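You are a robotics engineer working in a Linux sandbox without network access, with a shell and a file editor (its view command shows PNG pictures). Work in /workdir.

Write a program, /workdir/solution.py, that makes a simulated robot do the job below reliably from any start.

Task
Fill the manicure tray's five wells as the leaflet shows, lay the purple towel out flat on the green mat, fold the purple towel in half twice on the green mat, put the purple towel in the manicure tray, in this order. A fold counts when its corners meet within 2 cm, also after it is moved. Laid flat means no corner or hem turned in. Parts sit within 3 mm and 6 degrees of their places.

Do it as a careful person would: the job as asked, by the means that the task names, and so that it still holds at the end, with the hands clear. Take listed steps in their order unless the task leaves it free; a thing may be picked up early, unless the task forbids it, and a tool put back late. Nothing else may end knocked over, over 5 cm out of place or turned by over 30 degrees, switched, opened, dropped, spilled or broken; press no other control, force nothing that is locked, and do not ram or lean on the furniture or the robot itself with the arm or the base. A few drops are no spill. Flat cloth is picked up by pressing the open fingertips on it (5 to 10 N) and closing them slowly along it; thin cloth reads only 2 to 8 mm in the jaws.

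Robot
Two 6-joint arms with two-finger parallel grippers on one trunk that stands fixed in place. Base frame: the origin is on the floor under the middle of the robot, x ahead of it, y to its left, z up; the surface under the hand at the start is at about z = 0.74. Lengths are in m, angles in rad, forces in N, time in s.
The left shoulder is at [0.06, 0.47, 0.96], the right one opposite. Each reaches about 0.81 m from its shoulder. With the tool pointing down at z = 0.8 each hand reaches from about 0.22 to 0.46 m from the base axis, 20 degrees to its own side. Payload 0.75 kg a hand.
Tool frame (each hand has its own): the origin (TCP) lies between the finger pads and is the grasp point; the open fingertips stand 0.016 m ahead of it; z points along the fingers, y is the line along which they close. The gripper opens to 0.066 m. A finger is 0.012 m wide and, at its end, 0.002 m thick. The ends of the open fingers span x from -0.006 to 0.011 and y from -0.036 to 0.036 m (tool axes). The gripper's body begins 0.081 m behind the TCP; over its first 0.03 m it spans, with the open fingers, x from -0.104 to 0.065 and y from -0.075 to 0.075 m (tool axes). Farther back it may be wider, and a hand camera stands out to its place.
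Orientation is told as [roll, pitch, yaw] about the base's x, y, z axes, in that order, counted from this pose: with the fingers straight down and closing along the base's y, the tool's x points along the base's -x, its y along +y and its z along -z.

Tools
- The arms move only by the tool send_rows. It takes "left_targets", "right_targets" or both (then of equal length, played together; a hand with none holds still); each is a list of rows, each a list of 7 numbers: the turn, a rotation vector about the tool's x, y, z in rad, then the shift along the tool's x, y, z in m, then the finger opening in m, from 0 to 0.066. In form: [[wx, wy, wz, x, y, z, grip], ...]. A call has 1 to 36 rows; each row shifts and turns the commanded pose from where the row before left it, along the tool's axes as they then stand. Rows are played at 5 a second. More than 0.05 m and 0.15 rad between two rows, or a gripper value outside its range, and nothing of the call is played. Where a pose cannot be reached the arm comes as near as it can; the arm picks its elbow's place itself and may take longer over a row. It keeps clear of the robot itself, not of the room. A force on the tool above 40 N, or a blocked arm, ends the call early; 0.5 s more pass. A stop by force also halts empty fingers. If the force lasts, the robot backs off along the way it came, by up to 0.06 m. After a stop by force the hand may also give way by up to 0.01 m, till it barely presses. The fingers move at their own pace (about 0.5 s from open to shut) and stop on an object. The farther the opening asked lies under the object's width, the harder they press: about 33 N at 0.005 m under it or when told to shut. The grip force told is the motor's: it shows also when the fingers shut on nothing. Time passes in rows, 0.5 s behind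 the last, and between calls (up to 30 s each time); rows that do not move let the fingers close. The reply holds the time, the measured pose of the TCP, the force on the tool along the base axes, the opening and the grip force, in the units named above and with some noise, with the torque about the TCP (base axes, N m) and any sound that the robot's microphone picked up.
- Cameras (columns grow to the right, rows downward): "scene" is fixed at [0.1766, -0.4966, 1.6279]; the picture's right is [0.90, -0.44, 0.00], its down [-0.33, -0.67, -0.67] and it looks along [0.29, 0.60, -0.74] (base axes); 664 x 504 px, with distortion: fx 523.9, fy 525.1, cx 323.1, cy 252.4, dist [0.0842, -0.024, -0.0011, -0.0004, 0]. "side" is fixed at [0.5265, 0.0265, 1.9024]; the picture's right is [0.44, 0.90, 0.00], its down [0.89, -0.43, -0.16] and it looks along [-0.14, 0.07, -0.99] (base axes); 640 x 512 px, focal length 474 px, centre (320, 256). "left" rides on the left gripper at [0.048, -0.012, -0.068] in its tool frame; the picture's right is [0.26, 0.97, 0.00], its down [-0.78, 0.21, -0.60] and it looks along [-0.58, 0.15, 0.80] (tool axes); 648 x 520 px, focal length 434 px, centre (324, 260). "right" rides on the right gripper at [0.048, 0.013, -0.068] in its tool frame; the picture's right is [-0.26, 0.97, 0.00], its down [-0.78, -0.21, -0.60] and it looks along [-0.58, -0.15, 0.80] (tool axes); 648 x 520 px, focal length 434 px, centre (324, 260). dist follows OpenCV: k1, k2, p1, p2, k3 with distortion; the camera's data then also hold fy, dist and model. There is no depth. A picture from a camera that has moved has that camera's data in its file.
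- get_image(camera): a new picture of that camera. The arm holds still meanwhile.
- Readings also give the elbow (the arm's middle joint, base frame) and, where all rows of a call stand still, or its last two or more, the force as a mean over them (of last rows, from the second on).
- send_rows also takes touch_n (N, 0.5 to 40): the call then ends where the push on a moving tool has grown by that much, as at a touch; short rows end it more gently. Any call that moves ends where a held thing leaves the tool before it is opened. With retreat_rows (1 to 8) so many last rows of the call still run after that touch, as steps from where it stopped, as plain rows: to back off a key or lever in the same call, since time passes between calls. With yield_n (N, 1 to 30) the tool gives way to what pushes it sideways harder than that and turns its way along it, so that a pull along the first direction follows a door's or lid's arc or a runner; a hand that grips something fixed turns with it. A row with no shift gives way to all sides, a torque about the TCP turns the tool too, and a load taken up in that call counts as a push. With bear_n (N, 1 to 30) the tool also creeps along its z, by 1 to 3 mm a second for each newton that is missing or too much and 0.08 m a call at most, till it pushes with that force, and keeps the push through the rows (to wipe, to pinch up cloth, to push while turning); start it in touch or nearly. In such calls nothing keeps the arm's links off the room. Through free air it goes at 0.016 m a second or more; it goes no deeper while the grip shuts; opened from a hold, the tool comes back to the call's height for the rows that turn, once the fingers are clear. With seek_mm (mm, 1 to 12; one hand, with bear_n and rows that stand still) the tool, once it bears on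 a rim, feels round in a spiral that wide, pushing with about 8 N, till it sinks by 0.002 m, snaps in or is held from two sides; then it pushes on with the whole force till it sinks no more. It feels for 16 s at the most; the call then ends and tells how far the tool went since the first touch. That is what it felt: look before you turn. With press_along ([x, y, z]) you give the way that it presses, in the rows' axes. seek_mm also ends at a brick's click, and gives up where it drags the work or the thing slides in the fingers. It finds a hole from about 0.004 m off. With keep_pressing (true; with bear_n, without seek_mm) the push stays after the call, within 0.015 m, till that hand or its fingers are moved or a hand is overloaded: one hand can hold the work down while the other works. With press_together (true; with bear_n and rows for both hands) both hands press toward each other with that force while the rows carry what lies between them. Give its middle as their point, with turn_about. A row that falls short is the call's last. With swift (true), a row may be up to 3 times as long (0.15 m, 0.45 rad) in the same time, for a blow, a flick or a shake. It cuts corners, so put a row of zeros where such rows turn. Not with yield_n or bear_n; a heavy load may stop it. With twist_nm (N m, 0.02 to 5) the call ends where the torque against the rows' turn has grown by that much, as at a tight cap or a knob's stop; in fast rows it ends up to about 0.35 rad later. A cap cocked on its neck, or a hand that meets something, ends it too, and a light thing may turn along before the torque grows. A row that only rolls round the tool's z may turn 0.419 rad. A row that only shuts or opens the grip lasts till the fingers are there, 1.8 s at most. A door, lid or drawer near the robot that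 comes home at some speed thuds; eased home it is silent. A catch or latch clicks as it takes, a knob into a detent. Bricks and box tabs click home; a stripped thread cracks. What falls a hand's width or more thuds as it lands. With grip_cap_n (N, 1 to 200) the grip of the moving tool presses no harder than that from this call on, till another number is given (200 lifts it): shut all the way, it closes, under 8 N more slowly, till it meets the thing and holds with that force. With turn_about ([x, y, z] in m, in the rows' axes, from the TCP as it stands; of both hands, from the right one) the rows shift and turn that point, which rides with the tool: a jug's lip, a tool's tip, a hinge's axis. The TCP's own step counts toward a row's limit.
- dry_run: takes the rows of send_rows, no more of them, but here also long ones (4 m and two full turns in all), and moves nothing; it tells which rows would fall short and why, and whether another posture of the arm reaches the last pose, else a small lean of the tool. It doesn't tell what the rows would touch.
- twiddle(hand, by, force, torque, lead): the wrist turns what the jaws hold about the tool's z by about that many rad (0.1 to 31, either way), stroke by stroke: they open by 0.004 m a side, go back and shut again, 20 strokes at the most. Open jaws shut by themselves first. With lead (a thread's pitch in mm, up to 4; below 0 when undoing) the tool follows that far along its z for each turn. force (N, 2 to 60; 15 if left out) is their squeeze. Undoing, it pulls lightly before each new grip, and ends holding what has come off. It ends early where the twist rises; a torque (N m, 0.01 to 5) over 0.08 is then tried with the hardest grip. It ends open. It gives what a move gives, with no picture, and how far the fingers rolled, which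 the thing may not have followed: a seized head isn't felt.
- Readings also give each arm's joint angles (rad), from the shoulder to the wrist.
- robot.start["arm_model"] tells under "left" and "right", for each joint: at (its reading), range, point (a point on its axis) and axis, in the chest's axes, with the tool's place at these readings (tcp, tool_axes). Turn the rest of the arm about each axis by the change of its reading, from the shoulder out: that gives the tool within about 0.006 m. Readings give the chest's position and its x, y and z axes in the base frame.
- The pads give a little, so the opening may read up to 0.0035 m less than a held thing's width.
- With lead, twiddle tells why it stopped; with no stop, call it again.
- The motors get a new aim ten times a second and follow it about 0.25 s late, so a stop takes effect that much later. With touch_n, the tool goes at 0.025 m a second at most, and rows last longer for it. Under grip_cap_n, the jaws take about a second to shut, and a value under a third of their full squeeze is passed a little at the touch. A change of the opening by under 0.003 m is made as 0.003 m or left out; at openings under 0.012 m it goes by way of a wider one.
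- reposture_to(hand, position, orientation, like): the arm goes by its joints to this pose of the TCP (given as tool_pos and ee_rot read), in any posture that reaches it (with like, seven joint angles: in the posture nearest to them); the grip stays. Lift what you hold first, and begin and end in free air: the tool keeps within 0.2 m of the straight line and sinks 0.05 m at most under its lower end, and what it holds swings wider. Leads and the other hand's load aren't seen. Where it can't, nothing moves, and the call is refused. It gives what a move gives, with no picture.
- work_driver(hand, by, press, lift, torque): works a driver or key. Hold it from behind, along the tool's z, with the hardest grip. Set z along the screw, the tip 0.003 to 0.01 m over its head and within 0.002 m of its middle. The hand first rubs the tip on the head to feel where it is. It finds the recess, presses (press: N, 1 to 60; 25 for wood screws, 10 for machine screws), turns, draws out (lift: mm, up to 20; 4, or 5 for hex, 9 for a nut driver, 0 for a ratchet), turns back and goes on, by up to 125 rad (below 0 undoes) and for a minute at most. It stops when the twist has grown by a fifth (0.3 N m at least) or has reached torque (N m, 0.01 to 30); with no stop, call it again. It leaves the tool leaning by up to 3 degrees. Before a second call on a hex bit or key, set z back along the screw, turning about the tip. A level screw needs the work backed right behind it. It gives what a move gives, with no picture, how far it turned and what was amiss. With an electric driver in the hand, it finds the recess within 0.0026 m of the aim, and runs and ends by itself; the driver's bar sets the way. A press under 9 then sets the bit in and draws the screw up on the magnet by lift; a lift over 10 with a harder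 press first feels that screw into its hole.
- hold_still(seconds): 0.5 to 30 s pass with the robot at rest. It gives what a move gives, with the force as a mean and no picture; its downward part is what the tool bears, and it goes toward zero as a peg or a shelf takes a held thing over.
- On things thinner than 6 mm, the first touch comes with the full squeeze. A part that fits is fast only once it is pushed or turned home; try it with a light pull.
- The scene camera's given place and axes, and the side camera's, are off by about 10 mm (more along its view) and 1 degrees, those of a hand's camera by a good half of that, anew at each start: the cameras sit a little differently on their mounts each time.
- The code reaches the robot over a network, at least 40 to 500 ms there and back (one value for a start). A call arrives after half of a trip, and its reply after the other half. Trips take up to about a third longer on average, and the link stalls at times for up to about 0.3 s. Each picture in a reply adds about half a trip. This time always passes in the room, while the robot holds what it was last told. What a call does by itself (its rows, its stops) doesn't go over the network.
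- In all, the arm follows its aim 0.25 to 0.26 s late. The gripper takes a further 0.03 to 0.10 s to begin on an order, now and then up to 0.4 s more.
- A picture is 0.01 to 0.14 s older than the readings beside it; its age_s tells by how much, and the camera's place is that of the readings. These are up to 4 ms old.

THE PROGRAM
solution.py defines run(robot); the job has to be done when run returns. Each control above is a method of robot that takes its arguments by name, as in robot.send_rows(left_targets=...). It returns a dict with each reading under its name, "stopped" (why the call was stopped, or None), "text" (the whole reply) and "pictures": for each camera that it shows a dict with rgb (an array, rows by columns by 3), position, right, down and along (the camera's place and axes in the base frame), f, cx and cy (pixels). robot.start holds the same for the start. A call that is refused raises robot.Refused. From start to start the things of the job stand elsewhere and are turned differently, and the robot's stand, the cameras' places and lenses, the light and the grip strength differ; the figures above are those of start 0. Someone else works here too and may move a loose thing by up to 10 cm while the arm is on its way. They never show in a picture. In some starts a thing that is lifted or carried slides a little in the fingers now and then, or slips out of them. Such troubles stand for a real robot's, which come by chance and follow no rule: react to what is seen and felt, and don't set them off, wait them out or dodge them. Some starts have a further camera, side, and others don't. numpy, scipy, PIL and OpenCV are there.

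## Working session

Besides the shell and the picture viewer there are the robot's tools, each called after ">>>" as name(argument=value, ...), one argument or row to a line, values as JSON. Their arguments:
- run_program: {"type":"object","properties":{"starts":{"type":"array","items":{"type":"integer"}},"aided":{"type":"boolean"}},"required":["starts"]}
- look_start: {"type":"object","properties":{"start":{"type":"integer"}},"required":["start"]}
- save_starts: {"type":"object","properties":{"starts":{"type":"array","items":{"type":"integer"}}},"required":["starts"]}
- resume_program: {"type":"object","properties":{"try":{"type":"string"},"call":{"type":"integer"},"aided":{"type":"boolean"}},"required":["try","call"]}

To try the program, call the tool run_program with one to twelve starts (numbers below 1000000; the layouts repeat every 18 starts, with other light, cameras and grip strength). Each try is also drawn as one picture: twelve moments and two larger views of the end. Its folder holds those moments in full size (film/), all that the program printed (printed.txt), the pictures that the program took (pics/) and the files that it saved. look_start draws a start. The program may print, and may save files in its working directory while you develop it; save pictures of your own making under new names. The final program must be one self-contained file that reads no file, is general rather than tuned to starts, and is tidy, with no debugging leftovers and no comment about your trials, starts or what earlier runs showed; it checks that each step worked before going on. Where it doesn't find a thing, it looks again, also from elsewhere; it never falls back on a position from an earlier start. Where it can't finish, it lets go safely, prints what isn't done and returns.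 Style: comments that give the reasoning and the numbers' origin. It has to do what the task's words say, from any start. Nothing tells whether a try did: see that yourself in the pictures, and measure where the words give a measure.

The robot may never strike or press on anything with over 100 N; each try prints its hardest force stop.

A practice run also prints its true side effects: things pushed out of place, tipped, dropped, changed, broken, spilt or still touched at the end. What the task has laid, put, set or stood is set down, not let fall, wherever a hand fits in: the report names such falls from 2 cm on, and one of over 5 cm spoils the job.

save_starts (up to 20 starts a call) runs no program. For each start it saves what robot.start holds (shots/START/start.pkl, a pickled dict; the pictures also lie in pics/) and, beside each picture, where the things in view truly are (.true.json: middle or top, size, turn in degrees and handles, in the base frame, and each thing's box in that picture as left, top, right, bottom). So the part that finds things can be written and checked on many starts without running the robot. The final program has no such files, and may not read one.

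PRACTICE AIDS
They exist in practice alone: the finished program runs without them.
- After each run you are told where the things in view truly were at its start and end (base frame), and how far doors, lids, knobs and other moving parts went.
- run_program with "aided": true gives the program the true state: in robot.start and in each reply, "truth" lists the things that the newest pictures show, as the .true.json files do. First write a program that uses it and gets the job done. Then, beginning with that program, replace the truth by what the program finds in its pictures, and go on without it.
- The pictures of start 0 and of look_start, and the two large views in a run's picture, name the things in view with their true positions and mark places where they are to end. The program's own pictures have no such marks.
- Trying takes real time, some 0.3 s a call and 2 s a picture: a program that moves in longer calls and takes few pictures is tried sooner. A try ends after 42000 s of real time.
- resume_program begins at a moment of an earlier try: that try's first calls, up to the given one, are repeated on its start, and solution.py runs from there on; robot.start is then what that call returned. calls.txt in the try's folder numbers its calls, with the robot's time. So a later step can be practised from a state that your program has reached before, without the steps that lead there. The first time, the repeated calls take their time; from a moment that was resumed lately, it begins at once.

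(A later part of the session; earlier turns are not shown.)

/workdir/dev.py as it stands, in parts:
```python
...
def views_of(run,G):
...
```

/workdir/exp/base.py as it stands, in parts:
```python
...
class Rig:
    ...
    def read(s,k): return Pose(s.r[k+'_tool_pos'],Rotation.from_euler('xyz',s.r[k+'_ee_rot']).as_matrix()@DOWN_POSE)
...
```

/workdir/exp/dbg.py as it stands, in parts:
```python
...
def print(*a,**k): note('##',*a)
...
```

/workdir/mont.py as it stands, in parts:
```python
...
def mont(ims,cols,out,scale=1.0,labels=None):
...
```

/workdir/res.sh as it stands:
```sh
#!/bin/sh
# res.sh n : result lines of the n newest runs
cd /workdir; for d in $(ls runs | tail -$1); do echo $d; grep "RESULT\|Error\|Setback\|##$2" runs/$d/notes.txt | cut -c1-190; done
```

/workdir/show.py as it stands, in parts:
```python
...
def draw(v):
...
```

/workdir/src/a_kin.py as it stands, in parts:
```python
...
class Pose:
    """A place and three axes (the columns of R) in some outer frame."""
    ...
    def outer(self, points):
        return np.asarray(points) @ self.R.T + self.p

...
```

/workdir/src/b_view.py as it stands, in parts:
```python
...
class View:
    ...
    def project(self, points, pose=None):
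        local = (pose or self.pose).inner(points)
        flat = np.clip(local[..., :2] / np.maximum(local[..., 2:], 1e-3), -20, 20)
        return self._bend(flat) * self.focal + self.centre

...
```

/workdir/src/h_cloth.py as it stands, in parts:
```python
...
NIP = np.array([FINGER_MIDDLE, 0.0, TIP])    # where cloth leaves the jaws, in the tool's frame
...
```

```bash
cd /workdir; ./res.sh 7 | cut -c1-130
```

```text
054_start20
[278 530s v104] RESULT aside 0.053
[313 612s v112] ## towel: the towel is not in the fingers
[466 962s v148] RESULT fold1 A 4,-4 B 6,-1 | 3,1,6 -1,5,14 3,397,11 9,396,6 | 145,5 141,389 4,397 turn 2
[508 1051s v157] RESULT fold2 A 4,-3 B 1,34 B-A 20,-11 SPREAD 37 | -21,27,6 -25,30,14 -3,0,17 -2,34,30 | 119,13 132,206 -13,219 tu
[534 1120s v162] RESULT even A -14,-8 B -5,28 B-A 14,-32 SPREAD 51 | -28,40,12 -15,48,16 -5,-2,13 -10,26,35 | 132,14 138,190 -6,16
[561 1201s v167] RESULT stow A 11,-5 B -11,15 B-A 35,-24 SPREAD 57 | -23,13,19 -33,18,26 13,-16,11 2,-1,32 | turn 3
[561 1201s v167] RESULT aside 0.042
[751 1631s v213] RESULT fold1 A 8,0 B 3,2 | 8,-1,6 0,-1,12 -1,392,11 2,394,6 | 144,7 145,388 -2,395 turn -1
[791 1722s v222] RESULT fold2 A 8,-1 B 0,17 B-A 6,-6 SPREAD 18 | 5,15,6 -3,16,11 7,1,23 7,18,28 | 143,8 146,205 -2,206 turn 0
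[817 1789s v227] RESULT even A 5,3 B -3,16 B-A 13,-5 SPREAD 20 | 3,14,6 -1,10,11 15,-1,20 12,14,27 | 158,6 153,198 5,201 turn 9
[846 1867s v233] RESULT stow A 3,5 B -4,14 B-A 14,-7 SPREAD 22 | -11,11,9 -14,7,16 4,-5,27 -1,9,32 | turn 3
054_start22
[268 457s v100] RESULT aside 0.053
[303 529s v108] ## towel: the towel is not in the fingers
[326 573s v112] ## towel: the move was stopped: stopped in row 3 (left hand): the force on the tool passed its limit at 40 N (the 
054_start23
[38 66s v29] ## remover bottle: it is no longer where it was
[49 85s v32] ## remover bottle: it is no longer where it was
[308 537s v118] RESULT aside 0.042
[431 796s v150] RESULT fold1 A 12,2 B 2,6 | 11,1,6 -1,-2,13 -7,391,11 -5,397,6 | 132,8 138,395 -6,394 turn -2
[468 877s v157] RESULT fold2 A 11,1 B -3,16 B-A 3,-2 SPREAD 16 | 9,13,6 -2,12,13 8,2,19 4,18,29 | 142,10 144,203 -2,204 turn -2
[497 944s v164] RESULT even A 18,15 B -10,14 B-A -2,-12 SPREAD 27 | 15,26,6 -2,12,6 10,0,13 -1,14,29 | 147,11 148,202 -1,194 turn 
[527 1017s v170] RESULT stow A 20,10 B -15,14 B-A -8,-11 SPREAD 27 | 15,11,9 -6,1,9 4,-12,18 -11,2,29 | turn -3
[527 1017s v170] RESULT aside 0.053
[676 1327s v208] RESULT fold1 A 3,0 B 6,3 | 4,2,6 1,2,19 -7,395,12 -1,398,6 | 133,9 139,394 -6,396 turn 0
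[687 1344s v208] ## towel: the move was stopped: stopped in row 4 (left hand): the force on the tool passed its limit at 44 N (the
[712 1389s v212] ## towel: the move was stopped: stopped in row 3 (left hand): the force on the tool passed its limit at 60 N (the
054_start26
[302 461s v110] RESULT aside 0.053
[363 569s v124] ## towel: the towel is not in the fingers
[545 910s v168] RESULT fold1 A 1,-2 B 6,2 | 2,0,6 1,2,19 1,395,11 7,397,6 | 146,7 144,385 2,394 turn -0
[588 986s v177] RESULT fold2 A 2,-1 B 0,15 B-A -3,0 SPREAD 15 | 5,8,6 3,10,15 1,2,25 2,17,27 | 148,4 148,193 0,202 turn 2
[614 1048s v182] RESULT even A -2,5 B -2,13 B-A 5,-15 SPREAD 25 | 2,24,11 4,18,16 8,0,21 7,13,29 | 153,-1 144,192 9,150 turn 11
[642 1118s v187] RESULT stow A -1,9 B -1,13 B-A 5,-13 SPREAD 25 | -9,21,10 -8,12,16 -4,-3,26 -4,10,31 | turn 2
[642 1118s v187] RESULT aside 0.042
[795 1406s v227] RESULT fold1 A 6,3 B 7,4 | 5,2,6 -1,-1,14 0,393,16 7,397,6 | 137,6 138,385 0,394 turn -1
[839 1488s v238] RESULT fold2 A 5,2 B 0,16 B-A 16,-11 SPREAD 26 | -1,22,6 -6,20,14 13,2,16 13,18,28 | 155,12 151,202 4,209 turn 5
[865 1550s v243] RESULT even A 9,1 B -8,8 B-A 14,-8 SPREAD 25 | 8,14,6 -1,13,13 21,1,8 14,9,28 | 141,20 145,203 -4,197 turn 11
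[893 1614s v248] RESULT stow A 0,5 B -5,7 B-A 23,-11 SPREAD 31 | -12,4,9 -13,-1,16 13,-13,12 8,-6,32 | turn 2
054_start30
[292 535s v110] RESULT aside 0.042
[389 754s v136] RESULT fold1 A 5,-2 B 4,0 | 4,-2,6 -1,0,12 0,394,12 4,394,6 | 146,6 145,386 2,394 turn 0
[429 835s v145] RESULT fold2 A 5,-3 B 2,23 B-A 34,-9 SPREAD 41 | 2,5,6 -3,8,12 32,-14,18 34,9,27 | 146,4 148,204 -2,197 turn -0
[458 904s v152] RESULT even A 65,21 B -70,-74 B-A 132,141 SPREAD 275 | 72,23,6 7,2,9 207,190,6 137,116,7 | 231,93 253,185 -22,170 
[467 922s v152] ## towel: the move was stopped: stopped in row 10 (left hand): the force on the tool passed its limit at 40 N (the
[571 1153s v178] RESULT fold1 A 1,-3 B 5,0 | 4,-1,6 3,3,21 8,395,11 13,394,6 | 146,4 138,388 8,395 turn 1
[611 1235s v187] RESULT fold2 A 1,-3 B -10,28 B-A 7,2 SPREAD 30 | 0,15,6 -1,18,21 12,4,23 2,32,25 | 145,11 146,210 -1,215 turn -1
[637 1301s v192] RESULT even A -2,2 B -20,26 B-A 15,-2 SPREAD 33 | 0,9,9 1,7,23 25,-7,21 6,19,24 | 155,6 150,200 5,200 turn 1
[668 1386s v198] RESULT stow A -2,6 B -20,23 B-A 18,-2 SPREAD 34 | -11,-10,10 -10,-16,23 18,-27,29 -2,-4,29 | turn -87
[668 1386s v198] RESULT aside 0.053
[680 1410s v200] ## towel: the move was stopped: stopped in row 5 (left hand): the force on the tool passed its limit at 48 N (the
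[698 1442s v202] ## towel: the move was stopped: stopped in row 2 (left hand): the force on the tool passed its limit at 40 N (the
054_start31
[304 550s v112] RESULT aside 0.053
[432 821s v146] RESULT fold1 A 7,3 B 5,6 | 6,1,6 -1,-2,12 -5,392,15 0,397,6 | 128,7 134,393 -6,396 turn 0
[475 906s v155] RESULT fold2 A 7,3 B 6,16 B-A -11,3 SPREAD 18 | 15,9,6 8,5,11 -2,2,14 3,18,29 | 141,7 144,200 -3,205 turn -0
[501 972s v160] RESULT even A 118,81 B 0,12 B-A -66,-47 SPREAD 156 | 126,93,6 7,12,6 1,0,8 0,12,24 | 95,158 149,130 -54,183 turn -
[535 1067s v167] RESULT stow A -16,64 B -3,14 B-A -257,-32 SPREAD 267 | 256,126,4 272,63,3 9,56,9 6,69,26 | turn -82
[535 1067s v167] RESULT aside 0.042
[690 1388s v207] RESULT fold1 A 6,-7 B 7,-3 | 5,-3,6 0,4,9 1,398,15 8,395,8 | 141,5 140,395 1,400 turn 2
[731 1474s v216] RESULT fold2 A 6,-5 B -8,30 B-A 9,8 SPREAD 31 | 3,7,6 -3,12,9 13,2,23 5,32,25 | 141,7 145,206 -4,208 turn -0
[757 1539s v221] RESULT even A 5,3 B -17,27 B-A 17,-5 SPREAD 33 | 2,11,6 -3,8,11 25,-9,20 8,18,22 | 153,-8 147,197 6,171 turn 12
[785 1624s v226] RESULT stow A 1,4 B -22,20 B-A 22,-6 SPREAD 37 | -3,-2,9 -4,-6,14 30,-19,24 7,1,27 | turn -82
054_start35
[267 429s v101] RESULT aside 0.053
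[365 628s v127] RESULT fold1 A -1,4 B 14,4 | 0,2,6 1,-2,11 2,394,8 17,398,6 | 143,0 138,392 5,397 turn 1
[408 708s v136] RESULT fold2 A 0,4 B 12,15 B-A -3,7 SPREAD 19 | 10,6,6 10,2,12 1,3,20 13,18,29 | 154,-3 152,192 2,202 turn 1
[434 768s v141] RESULT even A 124,53 B 7,12 B-A -65,-26 SPREAD 143 | 131,57,6 7,4,6 0,-2,14 7,10,23 | 125,20 132,211 -7,195 turn 3
[466 843s v148] RESULT stow A 45,3 B 0,7 B-A 3,-129 SPREAD 136 | 30,135,8 -15,132,9 10,1,9 11,8,22 | turn 2
[466 843s v148] RESULT aside 0.042
[598 1106s v182] RESULT fold1 A 5,-3 B 4,-5 | 5,0,6 0,3,19 -1,399,11 3,394,6 | 134,5 134,395 0,402 turn -1
[639 1190s v191] RESULT fold2 A 6,-4 B -8,28 B-A 18,-7 SPREAD 33 | -2,12,6 -8,16,18 16,-6,25 9,21,27 | 149,11 150,197 -1,202 turn 
[665 1249s v196] RESULT even A 3,1 B -15,18 B-A 28,-10 SPREAD 42 | 3,-4,6 0,-4,16 38,-24,24 22,-5,32 | 166,4 157,185 9,182 turn 2
[695 1318s v202] RESULT stow A 2,4 B -19,16 B-A 31,-17 SPREAD 48 | -13,2,9 -15,-2,13 27,-24,26 8,-8,30 | turn 2
```

```bash
cd /workdir && for s in 22 23 30; do echo == $s; grep -B5 "!!" runs/054_start$s/notes.txt | cut -c1-230; done; for s in 20 22 26; do echo == $s; grep -B5 "not in the fingers" runs/054_start$s/notes.txt | cut -c1-200; done
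```

```text
== 22
[314 551s v110] footprint 0.0371 491,-109:99 463,114:105 274,0:119 261,-36:124 534,0:126 382,-95:126 514,68:130 | 519,-30,11 493,-10,6 260,-27,-57 498,-112,6 open 0.34 top 61
[317 555s v112] footprint 0.0368 491,-109:100 463,114:103 260,-36:121 535,2:125 382,-95:126 513,69:129 | 519,-30,11 493,-10,6 260,-27,-57 498,-112,6 open 0.34 top 61
[317 555s v112] flat? False [228.9 -34.8] [ 492.4 -119.2] [507.2  80.4] [332.  164.4] [ 31.2  10.1   6.5 106.4]
[317 555s v112] CKPT open_out
[325 571s v112]    down l w46.3 nip[460 101   6] miss[  1   2 -10] 
[326 573s v112] !! send_rows stopped in row 3 (left hand): the force on the tool passed its limit at 40 N (the readings are from after the stop); the commanded pose is now the measured one {'stopped in row 3 (left hand)': 'the for
== 23
[676 1327s v208] inspect {'right': array([358.1, -69.9]), 'left': array([350.5, 325.9])} 352,327,12 364,-66,19 367,-66,6 358,330,6 open 0.5 top 33
[676 1327s v208] RESULT fold1 A 3,0 B 6,3 | 4,2,6 1,2,19 -7,395,12 -1,398,6 | 133,9 139,394 -6,396 turn 0
[676 1327s v208] quad [358.1 -69.9] [491.  -59.9] [494.8 325.2] [350.5 325.9]
[676 1327s v208] CKPT fold_across
[686 1342s v208]    down l w50.0 nip[404 311   7] miss[-1  0 -7] 
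[687 1344s v208] !! send_rows stopped in row 4 (left hand): the force on the tool passed its limit at 44 N (the readings are from after the stop); the commanded pose is now the measured one {'stopped in row 4 (left hand)': 'the fo
--
[696 1358s v210] footprint 0.0587 491,329:95 354,-63:102 483,-51:106 348,327:115 420,-65:151 | 350,333,12 358,-54,19 361,-54,6 356,335,6 open 0.5 top 32
[700 1369s v212] footprint 0.0573 491,329:94 350,329:104 356,-53:107 483,-51:107 | 350,333,12 358,-54,19 361,-54,6 356,335,6 open 0.5 top 32
[700 1369s v212] flat? False [351.8 -57.3] [484.1 -56. ] [492.8 332.7] [349.3 335.7] [5.5 4.1 3.  5.9]
[700 1369s v212] CKPT open_out
[711 1388s v212]    down l w45.5 nip[360 322   8] miss[ 0 -1 -6] 
[712 1389s v212] !! send_rows stopped in row 3 (left hand): the force on the tool passed its limit at 60 N (the readings are from after the stop); the commanded pose is now the measured one {'stopped in row 3 (left hand)': 'the fo
== 30
[458 904s v152] inspect {'right': array([359.9,  21. ])} 435,29,6 518,106,7 602,164,6 367,22,9 open 0.28 top 63
[458 904s v152] RESULT even A 65,21 B -70,-74 B-A 132,141 SPREAD 275 | 72,23,6 7,2,9 207,190,6 137,116,7 | 231,93 253,185 -22,170 turn -12
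[458 904s v152] quad [359.9  21. ] [605.4  63. ] [646.1 148.7] [374.6 191.9]
[458 904s v152] CKPT stow
[466 920s v152]    down l w65.6 nip[384  31   9] miss[-1  0 -8] 
[467 922s v152] !! send_rows stopped in row 10 (left hand): the force on the tool passed its limit at 40 N (the readings are from after the stop); the commanded pose is now the measured one {'stopped in row 10 (left hand)': 'the f
--
[670 1393s v199] footprint 0.0323 725,573:102 733,428:102 530,564:110 556,406:127 540,418:129 518,532:151 | 519,533,29 528,561,23 534,563,10 541,554,29 open 0.27 top 36
[672 1397s v200] footprint 0.0320 725,573:102 733,428:104 530,565:112 554,408:122 540,418:126 518,530:151 | 519,533,29 528,561,23 534,563,10 541,554,29 open 0.27 top 36
[672 1397s v200] flat? False [537.8 403.5] [738.2 425.4] [727.5 578.4] [520.4 565.5] [15.2  5.1  4.7  7.2]
[672 1397s v200] CKPT open_out
[679 1408s v200]    down l w45.4 nip[542 558  25] miss[ -4  -2 -15] 
[680 1410s v200] !! send_rows stopped in row 5 (left hand): the force on the tool passed its limit at 48 N (the readings are from after the stop); the commanded pose is now the measured one {'stopped in row 5 (left hand)': 'the fo
--
[688 1426s v201] footprint 0.0321 725,573:99 733,430:104 532,565:115 554,408:129 536,422:130 518,537:148 | 520,536,28 529,563,23 536,564,10 543,552,25 open 0.27 top 36
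[690 1430s v202] footprint 0.0319 725,573:99 731,428:105 532,565:115 552,410:122 518,533:146 | 520,536,28 529,563,23 536,564,10 543,552,25 open 0.27 top 36
[690 1430s v202] flat? False [535.5 406. ] [736.3 425.1] [727.5 577.6] [519.8 567.2] [14.9  5.3  4.1  9.5]
[690 1430s v202] CKPT open_out
[697 1441s v202]    down l w44.8 nip[545 558  25] miss[ -5  -2 -15] 
[698 1442s v202] !! send_rows stopped in row 2 (left hand): the force on the tool passed its limit at 40 N (the readings are from after the stop); the commanded pose is now the measured one {'stopped in row 2 (left hand)': 'the fo
== 20
[299 577s v110] hang right L 0.414 nip [457.5 -27.  523.6] 424,10,118 502,-8,397 461,-71,460 485,27,140 open 0.12 top 536
[304 591s v112] footprint 0.0675 302,-247:46 310,-475:77 364,31:105 482,-408:114 473,-12:124 408,-456:125 412,27:145 | 363,32,3 472,-173,107 470,-229,145 398,35,13 open 0.28 top 248
[311 606s v112]    down l w38.4 nip[372  19   5] miss[ -3   3 -12] 
[312 610s v112]    shut l w0.0 nip[383   2   6] miss[ -4   3 -12] 
[313 612s v112]    up l w0.0 nip[377  10  34] miss[ 1 -4 13] 
[313 612s v112] ## towel: the towel is not in the fingers
== 22
[289 499s v106] hang right L 0.325 nip [401.4 -27.7 531.4] 462,-50,549 453,21,357 331,10,205 375,-115,327 open 0.13 top 559
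[294 511s v108] footprint 0.0772 272,17:41 231,-645:88 411,-68:90 194,-622:130 434,-122:133 403,-339:143 | 459,-165,178 445,-107,29 262,15,-23 407,-171,3 open 0.19 top 196
[301 524s v108]    down l w38.1 nip[267   5  -7] miss[ 7  3 -1] 
[302 527s v108]    shut l w0.0 nip[269 -10 -11] miss[ 9 -1  3] 
[303 529s v108]    up l w0.0 nip[276  -6  27] miss[ 2 -5 18] 
[303 529s v108] ## towel: the towel is not in the fingers
== 26
[349 546s v122] hang left L 0.403 nip [403.2  24.8 536.9] 410,30,537 420,85,163 402,102,193 420,51,565 open 0.1 top 565
[354 556s v124] footprint 0.0616 210,609:21 423,296:46 453,-17:96 320,-65:102 | 402,184,228 455,-17,6 417,44,6 428,193,251 open 0.26 top 251
[361 564s v124]    down r w37.1 nip[330 -53  10] miss[ -3  -5 -15] 
[362 567s v124]    shut r w0.0 nip[342 -38  10] miss[ -2  -5 -15] 
[363 569s v124]    up r w0.0 nip[336 -47  36] miss[ 3  4 12] 
[363 569s v124] ## towel: the towel is not in the fingers
```

```bash
cd /workdir && grep "!!" runs/054_start23/notes.txt | cut -c200-700; grep -n "^68[3-7]\|^71[0-2]" runs/054_start23/calls.txt | cut -c1-300; grep -h " down " runs/043_*/notes.txt | awk '{print $5,$6}' | grep -c . ; grep -h " down l w[4-6]" runs/043_*/notes.txt | cut -c18-80 | head -40 | paste - - ; echo; grep -h " down l w[4-6]" runs/054_*/notes.txt | cut -c18-80 | head -50 | paste - -
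```

```text
 in row 4 (left hand)': 'the force on the tool passed its limit at 44 N (the readings are from after the stop); the commanded pose is now the measured one'}
 in row 3 (left hand)': 'the force on the tool passed its limit at 60 N (the readings are from after the stop); the commanded pose is now the measured one'}
683:683 1339.3 s send_rows
684:684 1340.3 s send_rows
685:685 1341.2 s send_rows
686:686 1342.2 s send_rows
687:687 1343.6 s send_rows
710:710 1386.8 s send_rows
711:711 1387.8 s send_rows
712:712 1389.0 s send_rows
101
  down l w48.7 nip[356 368   3] miss[-1  0 -2] 	  down l w65.3 nip[330  12   6] miss[ 0  0 -6] 
  down l w65.8 nip[331  60   6] miss[-1  0 -5] 	   down l w43.5 nip[407 456  12] miss[-3 -3 -8] 
   down l w43.8 nip[516 273   1] miss[ 1 -1 -4] 	  down l w49.3 nip[401 314   7] miss[-3  1 -7] 
  down l w64.4 nip[358 -51  13] miss[ -1   2 -15] 	  down l w64.6 nip[360  12  13] miss[ -1   0 -13] 
  down l w44.8 nip[500 496  13] miss[ -2   0 -11] 	   down l w49.3 nip[371 315   7] miss[-1  0 -7] 
   down l w64.7 nip[356 -41  13] miss[  0   2 -14] 	   down l w64.7 nip[362  12  12] miss[ -1   0 -12] 
  down l w48.7 nip[360 267   4] miss[-2  1 -5] 	  down l w65.5 nip[335 -89  10] miss[  0   2 -13] 
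  down l w64.8 nip[340 -38   9] miss[  1  -1 -11] 	  down l w49.2 nip[395 272   0] miss[0 0 0] 
  down l w65.7 nip[373 -96   3] miss[-1  0 -6] 	  down l w65.7 nip[372 -52   3] miss[-1  1 -5] 
  down l w45.3 nip[534 513  18] miss[ 0  1 -1] 	   down l w48.9 nip[380 276   0] miss[ 1 -1  0] 
   down l w65.7 nip[358 -86   3] miss[ 0  1 -5] 	   down l w63.0 nip[359 -32   1] miss[-4 -1 -3] 
  down l w49.0 nip[371 263   5] miss[-1  0 -5] 	   down l w64.9 nip[ 335 -106   12] miss[ -1   3 -15] 
   down l w64.5 nip[337 -53  11] miss[ -1   1 -12] 	   down l w46.0 nip[451 428  10] miss[-2 -2 -7] 
   down l w44.4 nip[413 -54  10] miss[ -5   5 -17] 	   down l w48.9 nip[354 260   5] miss[-2  1 -5] 
   down l w65.8 nip[340 -99  12] miss[ -2   5 -14] 	   down l w64.6 nip[364 -54  11] miss[ -1   1 -13] 
  down l w48.8 nip[354 270   3] miss[-2  1 -3] 	  down l w64.4 nip[340 -96  10] miss[ -1   3 -12] 
  down l w65.6 nip[345 -41   7] miss[ 0  2 -9] 	  down l w43.2 nip[599 367  23] miss[ -5   3 -23] 
   down l w49.2 nip[367 268   3] miss[-1  1 -3] 	   down l w64.4 nip[334 -90   8] miss[  0   1 -11] 
   down l w65.6 nip[300  66   3] miss[ 0  1 -1] 	

  down l w46.4 nip[347 -51   5] miss[ -2   1 -12] 	  down l w50.0 nip[456 271   5] miss[ 0  0 -6] 
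   down l w64.8 nip[ 436 -103   14] miss[ -1   5 -16] 	   down l w64.4 nip[449 -47  14] miss[ -2   4 -15] 
   down l w44.8 nip[614 426  10] miss[ -3   0 -10] 	   down l w49.2 nip[448 272   5] miss[ 0  0 -6] 
   down l w64.8 nip[412 -96  14] miss[ -1   4 -16] 	   down l w64.8 nip[412 -47  13] miss[ -1   3 -14] 
  down l w46.3 nip[460 101   6] miss[  1   2 -10] 	  down l w49.2 nip[399 314   7] miss[-2  0 -7] 
  down l w64.6 nip[358 -41  13] miss[ -1   0 -13] 	  down l w64.3 nip[362  16  12] miss[ -1  -2 -10] 
   down l w44.8 nip[580 423  14] miss[ -3  -1 -13] 	   down l w50.0 nip[404 311   7] miss[-1  0 -7] 
   down l w45.5 nip[360 322   8] miss[ 0 -1 -6] 	  down l w45.5 nip[338 -52   4] miss[-1  2 -9] 
  down l w50.0 nip[411 314   2] miss[ 0  0 -2] 	  down l w64.8 nip[363 -49   7] miss[-1 -2 -7] 
   down l w65.5 nip[359   0   6] miss[ 0  0 -4] 	   down l w46.5 nip[567 588  10] miss[-3  1 -9] 
   down l w51.8 nip[402 311   3] miss[ 0  1 -2] 	   down l w64.8 nip[373 -65   8] miss[-1  3 -8] 
   down l w64.8 nip[376 -11   7] miss[-2  0 -6] 	  down l w49.6 nip[401 317   4] miss[ 0 -1 -4] 
  down l w64.3 nip[365 -35  11] miss[ -1   0 -10] 	  down l w65.6 nip[384  31   9] miss[-1  0 -8] 
  down l w43.8 nip[376  34   3] miss[ 1  0 -7] 	   down l w49.0 nip[396 318   4] miss[-1  0 -4] 
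   down l w64.3 nip[357 -40  11] miss[  0   0 -10] 	   down l w65.3 nip[356  16   9] miss[ 1 -1 -7] 
   down l w45.4 nip[542 558  25] miss[ -4  -2 -15] 	   down l w44.8 nip[545 558  25] miss[ -5  -2 -15] 
  down l w51.6 nip[379 253   6] miss[-2  0 -6] 	  down l w64.3 nip[ 330 -107   16] miss[  1   3 -16] 
  down l w65.2 nip[346 -57  13] miss[  0   0 -12] 	   down l w45.1 nip[482 441   9] miss[-1 -2 -5] 
   down l w49.3 nip[363 262   5] miss[-1  1 -5] 	   down l w64.0 nip[336 -96  16] miss[  0   1 -16] 
   down l w64.3 nip[341 -39  14] miss[ -1   0 -13] 	  down l w50.3 nip[383 273   5] miss[ 0  1 -5] 
  down l w64.3 nip[333 -80  14] miss[  0   0 -14] 	  down l w64.3 nip[344 -25  13] miss[ -1   0 -12] 
  down l w45.2 nip[446 380   8] miss[-1  1 -4] 	   down l w49.6 nip[375 278   5] miss[ 0 -1 -4] 
   down l w64.3 nip[335 -83  14] miss[  0   1 -14] 	   down l w62.2 nip[338 -13  12] miss[ -3   2 -11] 
```

```bash
cd /workdir && ls runs/043_start18 | head -20; grep -n "def pinch_plan" -A75 runs/043_start18/solution.py 2>/dev/null | sed -n 8,75p | cut -c1-170
```

```text
calls.txt
ckpt_276.pkl
ckpt_314.pkl
ckpt_336.pkl
ckpt_354.pkl
ckpt_380.pkl
ckpt_409.pkl
ckpt_437.pkl
ckpt_466.pkl
ckpt_527.pkl
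ckpt_565.pkl
ckpt_584.pkl
ckpt_623.pkl
film
film.png
log.pkl
notes.txt
pics
printed.txt
solution.py
1931-        def fits(tool, width):
1932-            return self.bench.allows(side, tool, 0.008) and self.bench.room(side, tool, width, ["tray"], touching=True) > 0.004
1933-
1934-        bite, margin = BITE + 0.005 * (layers - 1) + deeper, 0.006 + 0.002 * layers
1935-        opening = bite + margin
1936-        roll = 0.004 * (layers - 1) / opening   # pressed layers are 4 mm thick
1937-        best = NO_PINCH
1938-        for off in sorted(np.linspace(-slack, slack, 1 + 2 * int(np.ceil(slack / 0.13))), key=abs):
1939-            across = towards(heading(inward) + off)
1940-            pin = edge + inward * bite
1941-            level = self.bench.ground([pin, pin - across * opening])[:, 2].max()
1942-            bearing = heading(outward(side, pin)) - (0 if ending is None else wrap(ending - heading(inward)) / 2)
1943-            yaw = bearing + wrap(heading(across) + np.pi / 2 - bearing, np.pi)
1944-            for lean in np.arange(0, 0.8, 0.06) * np.sign(towards(yaw) @ outward(side, pin)[:2]):
1945-                cost = abs(off) + 0.6 * lean ** 2
1946-                if cost >= best.cost:
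1947-                    break
1948-                R = tool_axes(yaw, lean, yaw)
1949-                wide = self.astride(at_height(pin - across * opening, level), across, R, opening, roll)
1950-                shut = self.astride(at_height(pin, level + 0.6 * roll * opening), across, R, 0.0, 1.5 * roll)
1951-                if fits(wide, opening) and fits(shut, 0.0):
1952-                    best = Pinch(cost, across, opening, wide, shut)
1953-        return best
1954-
1955-    def ridge_plan(self, side, point, across):
1956-        """A plan like that for gathering a ridge at a point, with both fingertips on the cloth."""
1957-        bearing = heading(outward(side, point))
1958-        yaw = bearing + wrap(heading(across) + np.pi / 2 - bearing, np.pi)
1959-        for lean in np.arange(0.3, 0.8, 0.06):
1960-            R = tool_axes(yaw, lean, yaw)
1961-            tool = Pose(self.bench.ground(point) - R @ NIP, R)
1962-            if self.bench.allows(side, tool, 0.008):
1963-                return Pinch(0.6 * lean ** 2, across, RIDGE, tool, tool)
1964-        return NO_PINCH
1965-
1966-    def pinch(self, plans):
1967-        """Carry out a pinch plan with each named hand, and lift the cloth a little."""
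1968-        rig = self.rig
1969-        if any(plan is NO_PINCH for plan in plans.values()):
1970-            raise Setback("that part of the towel is out of reach")
1971-        _, across, openings, wide, shut = (dict(zip(plans, part)) for part in zip(*plans.values()))
1972-        idle = {side: self.bench.hub(side) for side in SHOULDER.keys() - plans.keys() - self.holding.keys()}
1973-        if idle:
1974-            self.bench.travel(idle)
1975-        self.bench.travel({side: tool.shifted(UP * 0.09) for side, tool in wide.items()}, TABLE_Z + 0.16, grips=openings)
1976-        rig.creep({side: tool.shifted(UP * 0.03) for side, tool in wide.items()}, [0.5, 1.0])
1977-        # The arm gives with the square of its reach; so much too deep presses with about 7 N.
1978-        press = {side: -UP * (0.001 + 0.025 * norm((tool.p - SHOULDER[side])[:2]) ** 2) for side, tool in wide.items()}
1979-        rig.follow({side: [wide[side].shifted(press[side])] for side in plans}, 0.008)
1980-        self.spy("down", plans)
1981-        rig.follow({side: [shut[side].shifted(press[side])] for side in plans}, 0.002,
1982-                   grips={side: 0.0 for side in plans}, rest=3, grip_cap_n=200)
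1983-        self.holding.update({side: wrap(self.yaw(side) - heading(across[side])) for side in plans})
1984-        self.spy("shut", plans)
1985-        for side in plans:
1986-            rig.trim[side][:] = 0
1987-        rig.follow({side: [shut[side].shifted(UP * 0.045)] for side in plans}, 0.012)
1988-        self.spy("up", plans)
1989-        self.check_hold()
1990-
1991-    def check_hold(self):
1992-        # One layer reads 2.4 mm or more, empty jaws under 0.5 mm.
1993-        if any(self.rig.width(side) < 0.0012 for side in self.holding):
1994-            raise Setback("the towel is not in the fingers")
1995-
1996-    def spy(self, tag, sides):
1997-        pass
1998-
```

```bash
cd /workdir && for d in runs/043_*; do echo $d; grep RESULT $d/notes.txt | sed 's/RESULT //' | cut -d'|' -f1,2 | cut -c1-120; done; grep -A28 "def fold_across" runs/043_start18/solution.py | sed -n 3,24p; cat rect.py
```

```text
runs/043_start18
[273 540s v102] aside 0.028
[380 818s v134] fold1 A 8,-1 B 14,1 | 7,-1,6 -1,0,17 -1,393,6 13,394,6 
[409 894s v141] fold2 A 9,-2 B 17,11 B-A 10,5 SPREAD 25 | 7,-1,6 -2,1,15 4,-1,27 21,11,29 
[437 962s v148] even A 10,1 B 9,15 B-A 8,1 SPREAD 19 | 6,3,6 -4,2,13 5,-4,21 14,11,28 
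[462 1029s v153] stow A 15,5 B 3,13 B-A 0,3 SPREAD 16 | 2,-4,9 -13,-9,12 -7,-10,19 -3,3,32 
[462 1029s v153] aside 0.042
runs/043_start19
[266 438s v100] aside 0.042
[377 685s v134] fold1 A 4,1 B 5,3 | 4,2,6 0,0,16 -5,393,11 -1,397,6 
[412 777s v143] fold2 A 4,1 B 2,17 B-A 4,-1 SPREAD 17 | 2,11,6 -2,10,16 3,1,21 5,18,27 
[441 839s v150] even A 16,6 B -2,16 B-A -3,-5 SPREAD 19 | 16,7,7 0,1,25 6,-9,33 4,7,38 
[468 908s v156] stow A 1,11 B -5,14 B-A 1,-5 SPREAD 17 | -3,-4,9 -3,-15,17 1,-22,28 -5,-7,30 
[468 908s v156] aside 0.028
[715 1456s v222] fold1 A 4,0 B 7,2 | 4,0,6 0,0,11 -8,394,12 -1,396,7 
[748 1532s v231] fold2 A 4,0 B 2,13 B-A -2,12 SPREAD 18 | 3,-2,6 -1,-2,11 -2,3,22 1,16,25 
[776 1594s v238] even A 2,3 B -4,12 B-A -2,6 SPREAD 13 | 3,2,6 0,-1,11 1,0,20 -2,12,25 
[806 1669s v244] stow A 2,5 B -1,9 B-A 1,6 SPREAD 13 | -8,-5,9 -10,-10,13 -8,-6,20 -9,3,29 
runs/043_start20
runs/043_start24
[266 429s v100] aside 0.028
[414 754s v140] fold1 A 6,2 B 10,5 | 4,0,6 -2,-2,13 3,392,9 13,397,6 
[451 838s v149] fold2 A 5,2 B 2,17 B-A 6,3 SPREAD 17 | 2,4,6 -3,2,13 5,-3,20 7,14,30 
[479 898s v156] even A 0,5 B -2,10 B-A 10,-5 SPREAD 17 | -1,13,6 -1,8,11 10,0,16 8,11,28 
[510 981s v163] stow A -3,11 B 0,7 B-A 9,-7 SPREAD 19 | -10,7,9 -7,-3,10 0,-9,20 1,-2,31 
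[510 981s v163] aside 0.042
runs/043_start27
[270 420s v101] aside 0.042
[374 651s v131] fold1 A 5,3 B 10,3 | 5,3,6 0,0,13 -7,395,10 3,398,6 
[405 716s v138] fold2 A 5,1 B 7,20 B-A 8,-5 SPREAD 21 | 3,15,6 -2,15,12 5,0,17 12,20,30 
[430 772s v143] even A 2,6 B 1,14 B-A 13,-2 SPREAD 16 | 2,12,6 0,6,10 13,0,15 14,14,30 
[461 848s v150] stow A 7,9 B -4,11 B-A 5,-9 SPREAD 19 | 6,4,9 -1,-5,12 9,-15,14 5,-4,32 
[461 848s v150] aside 0.028
[562 1060s v179] fold1 A 6,-5 B 2,-5 | 7,-1,6 1,4,10 3,399,11 5,394,6 
[592 1121s v186] fold2 A 7,-5 B 2,28 B-A 28,6 SPREAD 37 | 7,0,6 0,5,9 31,-5,26 32,23,30 
[620 1177s v193] even A 1,4 B -11,28 B-A 44,-1 SPREAD 51 | 0,-1,6 -2,-5,10 48,-17,18 37,10,28 
[648 1242s v199] stow A 1,2 B -16,28 B-A 38,5 SPREAD 47 | -9,-17,9 -10,-19,15 36,-27,33 20,1,41 
runs/043_start31
[312 527s v116] aside 0.042
[482 909s v164] fold1 A 12,0 B 5,0 | 11,-1,6 -1,-1,12 2,394,17 7,394,6 
[516 990s v173] fold2 A 11,-2 B 4,19 B-A 6,2 SPREAD 19 | 9,10,6 -2,11,11 8,3,15 12,21,24 
[541 1051s v178] even A 159,77 B -2,10 B-A -66,-43 SPREAD 177 | 157,91,6 -2,13,6 12,3,6 10,14,23 
[569 1122s v184] stow A 123,70 B -4,15 B-A -51,-44 SPREAD 142 | 129,61,9 5,-9,9 18,-25,26 14,-10,33 
[569 1122s v184] aside 0.028
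[700 1404s v222] fold1 A 11,-1 B 8,2 | 11,0,6 0,0,8 -5,395,14 3,398,6 
[735 1490s v231] fold2 A 11,0 B 9,17 B-A 6,7 SPREAD 23 | 9,-1,6 -2,-1,9 5,-2,28 15,15,29 
[760 1550s v236] even A 138,113 B -5,12 B-A -58,-56 SPREAD 178 | 130,121,6 -7,8,6 6,2,12 1,14,21 
[788 1620s v242] stow A 178,69 B -3,13 B-A -81,-48 SPREAD 191 | 152,74,9 -26,5,25 -16,-15,27 -20,-2,43 
runs/043_start33
[267 449s v101] aside 0.028
[393 739s v137] fold1 A 8,-1 B 9,-2 | 8,-1,6 0,0,13 -4,396,10 5,394,6 
[427 820s v146] fold2 A 8,0 B 2,17 B-A 1,2 SPREAD 17 | 7,8,6 -1,8,13 3,2,23 5,19,29 
[455 881s v153] even A 14,0 B 2,16 B-A -5,4 SPREAD 16 | 15,1,6 1,2,11 3,-3,25 4,13,35 
[482 949s v159] stow A 5,3 B 1,11 B-A 1,1 SPREAD 11 | -5,-1,9 -10,-4,14 -7,-8,24 -6,4,31 
[482 949s v159] aside 0.042
[614 1240s v197] fold1 A 7,-2 B 4,0 | 7,-2,6 0,0,11 -5,395,11 -1,395,6 
[647 1319s v206] fold2 A 7,-3 B 8,28 B-A 34,3 SPREAD 44 | 6,0,6 -1,3,11 33,-10,23 41,18,34 
[675 1381s v213] even A 20,169 B 6,-8 B-A -38,133 SPREAD 224 | 136,175,6 116,7,6 85,228,6 91,220,19 
        def carry(stops, lean):
            hands.carry({side: [at_height(end + x * away + y * along, MAT_Z + z) for x, y, z in stops]},
                        {side: heading(-along)}, {side: lean * away}, step=0.014)

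        hands, side = self.hands, "left"
        away, along = axes_of(corners)
        hands.pinch({side: hands.pinch_plan(side, corners[3] + ASIDE * away, -along, 2, 0.1, deeper=0.004)})
        inset = (ASIDE - 0.007) * away + 0.043 * along
        end = corners[0] + inset
        length = norm(end - hands.nip(side)[:2])
        # The arch is high, lest the lower half be dragged, and leans over the strip's closed side,
        # which would else swing in under the hand.
        carry([(0.005, length - 0.03, 0.09), (0.03, length - 0.07, 0.15), (0.03, length / 2, 0.19), (0.03, 0.15, 0.175)], 0.1)
        hands.spy("high", [side])
        end = self.see_end(corners[0] + 0.03 * (away + along), 0.06, MAT_Z + 2 * LAYER).corner_near(corners[0], away, along)
        self.a_end = end
        end = end + inset
        self.bench.travel({OTHER[side]: self.bench.hub(OTHER[side])})
        carry([(0.025, 0.06, 0.125), (0.015, 0.015, 0.065)], 0.3)
        hands.settle({side: at_height(end, MAT_Z + 0.024)})
        hands.let_go({side: -along})
        packet = self.see(end - inset + np.outer([0, 1, 1, 0], 0.15 * away) + np.outer([0, 0, 1, 1], 0.2 * along),
"""rect.py cols run idx ... : top-down rectified views of the packet"""
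import sys,os
from dev import *
G={};exec(lib(),G);globals().update({k:v for k,v in G.items() if k[:2]!='__'})
ims=[];lab=[]
for a in sys.argv[2:]:
    if '_' in a: V=views_of(a.replace('_','_start'),G);r=a;continue
    v=V[int(a)];c=v.e['pts'][0][0].mean(0)[:2] if 'pts' in v.e else np.array(v.e['truth']['purple towel']['centre'][:2])
    s=np.arange(.15,-.15,-.0008);X,Y=np.meshgrid(c[0]+s[25:-25],c[1]+s,indexing='ij')
    im=sample(v.bgr,v.project(at_height(np.stack([X,Y],-1),.74+float(os.environ.get('Z',.02)))))
    ims.append((255*(im/255)**.8).astype(np.uint8));lab.append(f'{r} {a}')
mont(ims,int(sys.argv[1]),'v/m.png',1,lab)
```

```bash
cd /workdir && python3 rect.py 6 054_20 152 217 223 054_23 152 159 054_26 172 178 233 054_30 140 182 054_31 150 211 054_35 131 186 192 054_31 217 054_30 188 054_26 239
```

```text
(no output)
```

View /workdir/v/m.png

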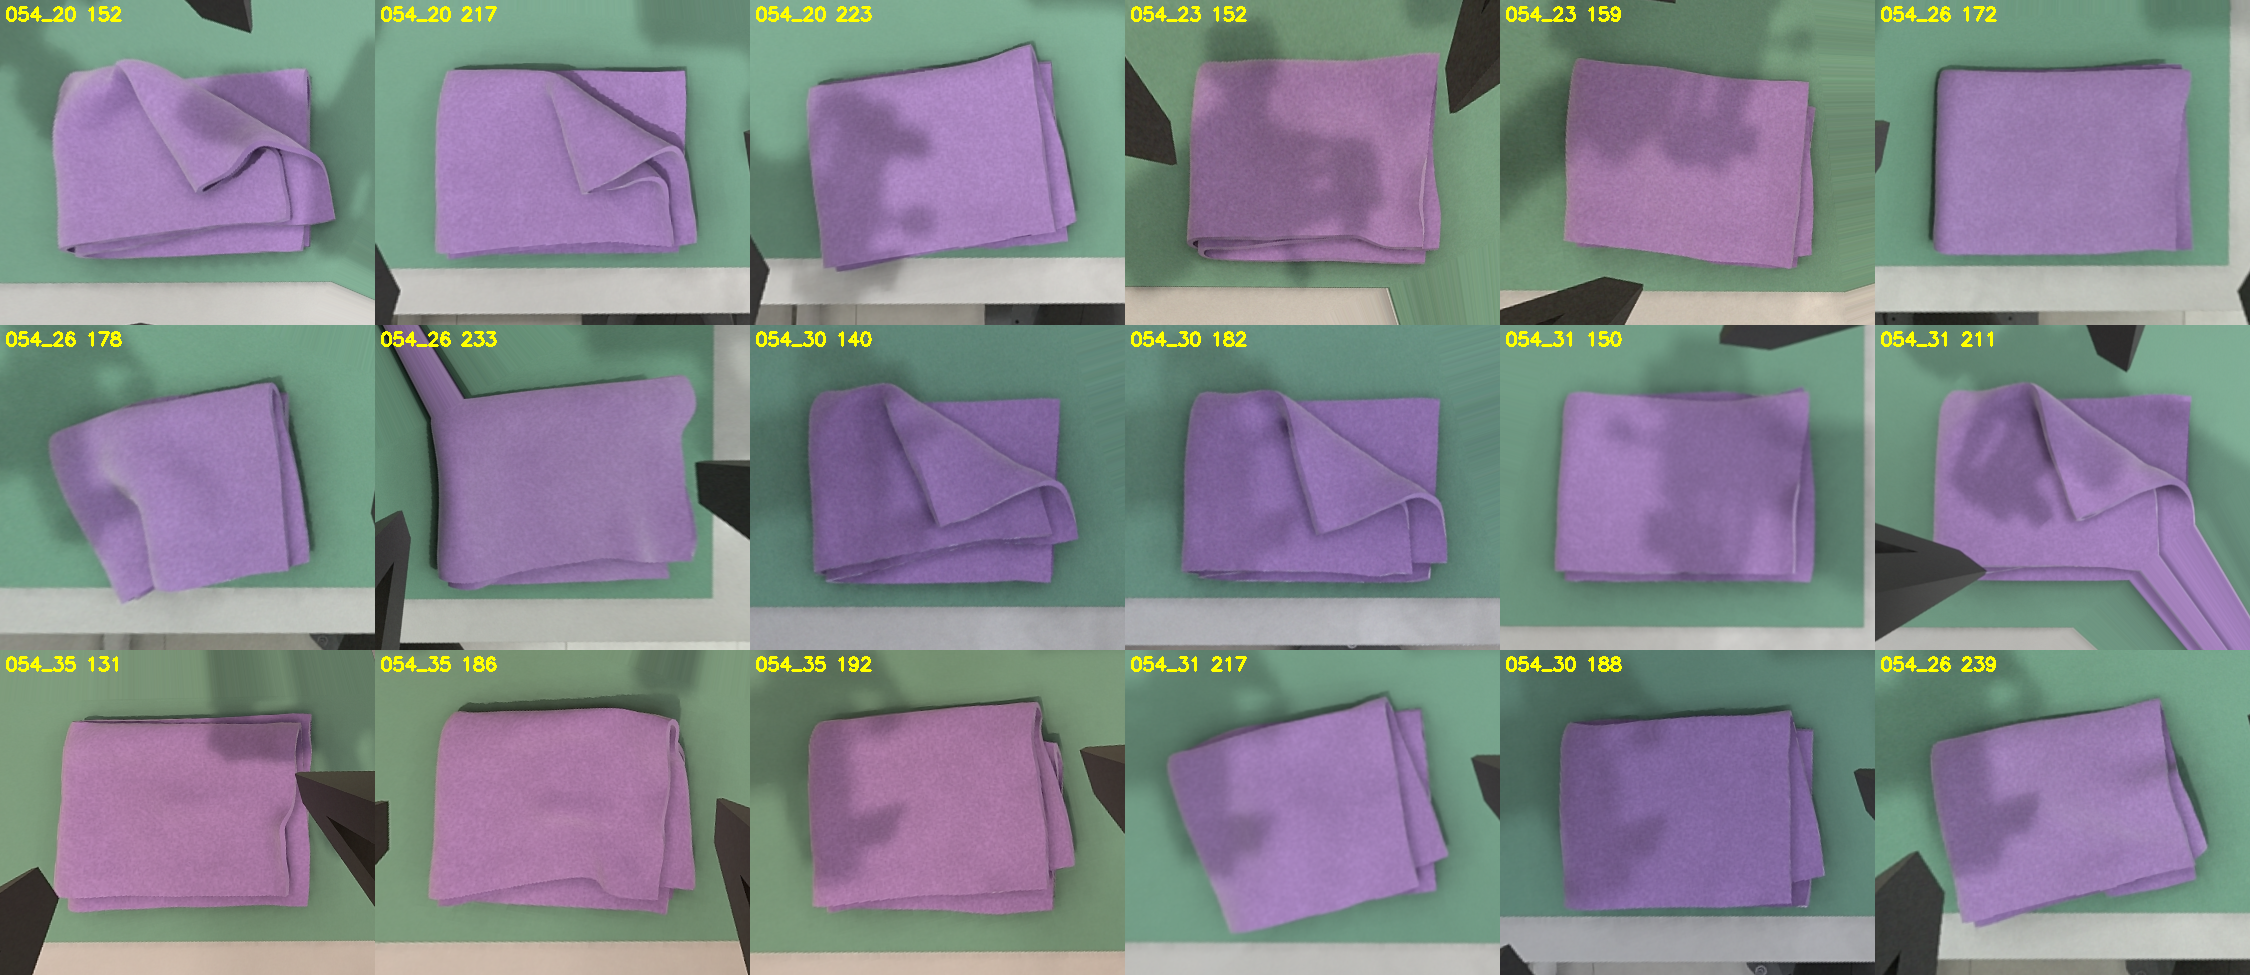

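```bash
cd /workdir && for d in runs/043_* runs/054_*; do python3 - $d <<'EOF'
import sys,re
L=open(sys.argv[1]+'/notes.txt').read().split('\n');o=[]
for i,l in enumerate(L):
    if re.search(r'down l w6',l):
        ws=[];v=None
        for m in L[i:i+25]:
            k=re.search(r'v(\d+)\]\s+(down|shut|up|dangling|laid) l w([\d.]+) nip\[(.*?)\] miss\[(.*?)\]',m)
            if k: ws.append(f"{k[2][0]} {k[3]} z{k[4].split()[2]}" if k[2] in('down','shut') else k[3]); v=int(k[1])-1 if k[2]=='up' else v
            if 'RESULT' in m: ws.append(m.split()[4]+' '+m.split('SPREAD')[1].split()[0]);break
        print(sys.argv[1][5:],v,*ws)
EOF
done | paste - - | column -t -s$'\t'
```

```text
bash: column: command not found
```

```bash
cd /workdir && cat > widths.py <<'EOF'
import sys,re
for d in sys.argv[1:]:
  L=open(d+'/notes.txt').read().split('\n');o=[]
  for i,l in enumerate(L):
    if re.search(r'down l w6',l):
        ws=[];v=None
        for m in L[i:i+25]:
            k=re.search(r'v(\d+)\]\s+(down|shut|up|dangling|laid) l w([\d.]+) nip\[(.*?)\] miss\[(.*?)\]',m)
            if k: ws.append(f"z{k[4].split()[2]}" if k[2]=='down' else f"z{k[4].split()[2]} w {k[3]}" if k[2]=='shut' else k[3]); v=int(k[1])-1 if k[2]=='up' else v
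            if 'RESULT' in m and 'SPREAD' in m: ws.append(m.split()[4]+' '+m.split('SPREAD')[1].split()[0]);break
        o.append(' '.join([str(v)]+ws))
  print(d[5:],' | '.join(o))
EOF
python3 widths.py runs/043_* runs/054_*; cat show.py | head -30
```

```text
043_start18 140 z6 z8 w 10.7 10.1 9.9 9.9 even 19 | 147 z6 z8 w 10.7 10.4 10.1 10.1 stow 16
043_start19 142 z13 z14 w 9.2 8.6 8.6 8.5 even 19 | 149 z13 z13 w 9.7 9.4 9.1 9.0 stow 17 | 230 z13 z14 w 10.1 9.8 9.7 9.6 even 13 | 237 z12 z13 w 10.4 10.1 9.8 9.8 stow 13
043_start20 
043_start24 148 z10 z12 w 9.8 9.6 9.4 9.4 even 17 | 155 z9 z10 w 9.8 9.6 8.9 8.9 stow 19
043_start27 137 z3 z5 w 9.3 9.0 8.7 8.7 even 16 | 142 z3 z4 w 8.7 8.7 8.1 7.8 stow 19 | 185 z3 z4 w 8.1 7.8 7.5 7.2 even 51 | 192 z1 z3 w 8.7 8.4 7.5 7.2 stow 47
043_start31 172 z12 z14 w 7.6 7.3 7.3 7.2 even 177 | 177 z11 z10 w 8.2 8.0 7.5 7.5 stow 142 | 230 z12 z14 w 8.4 8.3 7.7 7.6 even 178 | 235 z11 z10 w 8.2 7.6 7.2 7.2 stow 191
043_start33 145 z10 z12 w 10.0 9.6 9.2 9.2 even 16 | 152 z7 z10 w 10.0 9.6 9.6 9.2 stow 11 | 205 z8 z7 w 3.6 3.6 3.2 3.2 even 224 | None z3
054_start20 156 z14 z13 w 8.0 8.0 7.6 7.6 even 51 | 161 z14 z17 w 8.8 8.4 8.0 8.0 stow 57 | 221 z14 z13 w 9.6 9.6 9.2 9.2 even 20 | 226 z13 z13 w 8.8 8.8 8.4 8.4 stow 22
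054_start22 
054_start23 156 z13 z12 w 8.8 8.3 7.8 7.5 even 27 | 163 z12 z12 w 8.6 8.4 8.1 8.1 stow 27
054_start26 176 z7 z7 w 9.1 8.8 8.4 8.0 even 25 | 181 z6 z8 w 8.8 8.4 8.4 8.0 stow 25 | 237 z8 z8 w 8.0 7.7 7.7 7.3 even 25 | 242 z7 z7 w 9.5 9.5 9.1 8.8 stow 31
054_start30 144 z11 z5 w 3.5 3.5 3.2 2.6 even 275 | 163 z9 z3 z3 w 3.5 3.2 z3 z3 w 3.8 3.8 | 186 z11 z10 w 9.0 8.6 8.6 8.6 even 33 | 191 z9 z9 w 9.0 8.6 8.6 8.3 stow 34
054_start31 154 z16 z15 w 8.7 8.5 8.3 8.3 even 156 | 159 z13 z9 w 7.5 6.4 6.4 6.4 stow 267 | 215 z16 z14 w 11.3 9.9 9.7 9.8 even 33 | 220 z14 z14 w 9.8 9.4 8.8 8.8 stow 37
054_start35 135 z14 z12 w 8.2 8.2 6.8 6.8 even 143 | 140 z13 z10 w 4.8 4.8 4.4 4.4 stow 136 | 190 z14 z13 w 8.8 8.5 8.2 7.8 even 42 | 195 z12 z10 w 11.6 10.2 9.9 9.2 stow 48
"""show.py run cols scale idx... : logged views with overlays"""
import sys,os
from dev import *
G={};exec(lib(),G);globals().update({k:v for k,v in G.items() if k[:2]!='__'})
def draw(v):
    e=v.e;im=v.bgr.copy()
    fr={k:Pose(at_height(e['x'][e['slot'][k]],.74),turn_z(e['x'][e['slot'][k]][2])) for k in LANDMARKS}
    if os.environ.get('T'):
        mark_landmark(v,'tray',fr['tray'],.12)
        if 'tray' in v.marks: dots(im,v.project(v.pose.outer(v.marks['tray'])),(0,0,255),1)
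        P=np.vstack([fr['tray'].outer(rect(np.zeros(3),LANDMARKS['tray'],0,.022,60))]+[fr['tray'].outer(at_height(p.well.p[:2]+(circle(4)*1.414 if p.square else circle(24))*(p.radius+.002),.022)) for p in PARTS])
        dots(im,v.project(P),(255,255,0),1)
    if 'fit' in e:
        p=PARTS[e['fit'][0]];P=Pose(*e['fit'][1:3]);dots(im,v.project(P.outer(rim(v,p,P)[0])),(0,255,255),1)
    for pts,col in e.get('pts',[]): dots(im,v.project(np.array(pts)),col,3 if len(pts)<10 else 1)
    if os.environ.get('C') and 'purple towel' in e['truth']:
        for k,q in enumerate(v.project(np.array(e['truth']['purple towel']['own_corners']))):
            dots(im,q,(0,255,0),2);cv2.putText(im,str(k),tuple(np.clip(q+4,-99,999).astype(int).tolist()),0,.6,(0,255,0),2)
    return im
if __name__=='__main__':
    if os.path.exists('v/m.png'): os.remove('v/m.png')
    ims=[];lab=[]
    for a in sys.argv[3:]:
        if '_' in a: V=views_of(a.replace('_','_start'),G);r=a;continue
        for i in (range(*map(int,a.split(':'))) if ':' in a else [int(a)]):
            ims.append(draw(V[i]));lab.append(f'{r} {i} {V.log[i]["cam"]}')
    mont(ims,int(sys.argv[1]),'v/m.png',float(sys.argv[2]),lab)
```

```bash
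cd /workdir && cat > nip.py <<'EOF'
"""nip.py cols run idx..: crop round the fingertips"""
import sys,os
from show import *
ims=[];lab=[]
for a in sys.argv[2:]:
    if '_' in a: V=views_of(a.replace('_','_start'),G);r=a;continue
    v=V[int(a)];im=draw(v);p,R,w=v.e['tools'][v.e['cam']];u=v.project(Pose(p,R).outer(NIP)).astype(int)
    ims.append((255*(im[max(0,u[1]-150):u[1]+150,max(0,u[0]-170):u[0]+170]/255)**.75).astype(np.uint8));lab.append(f'{r} {a}')
mont(ims,int(sys.argv[1]),'v/m.png',1,lab)
EOF
C=1 python3 nip.py 4 043_18 140 043_19 230 043_31 172 230 054_31 154 054_35 135 054_26 176 054_23 156
```

```text
(no output)
```

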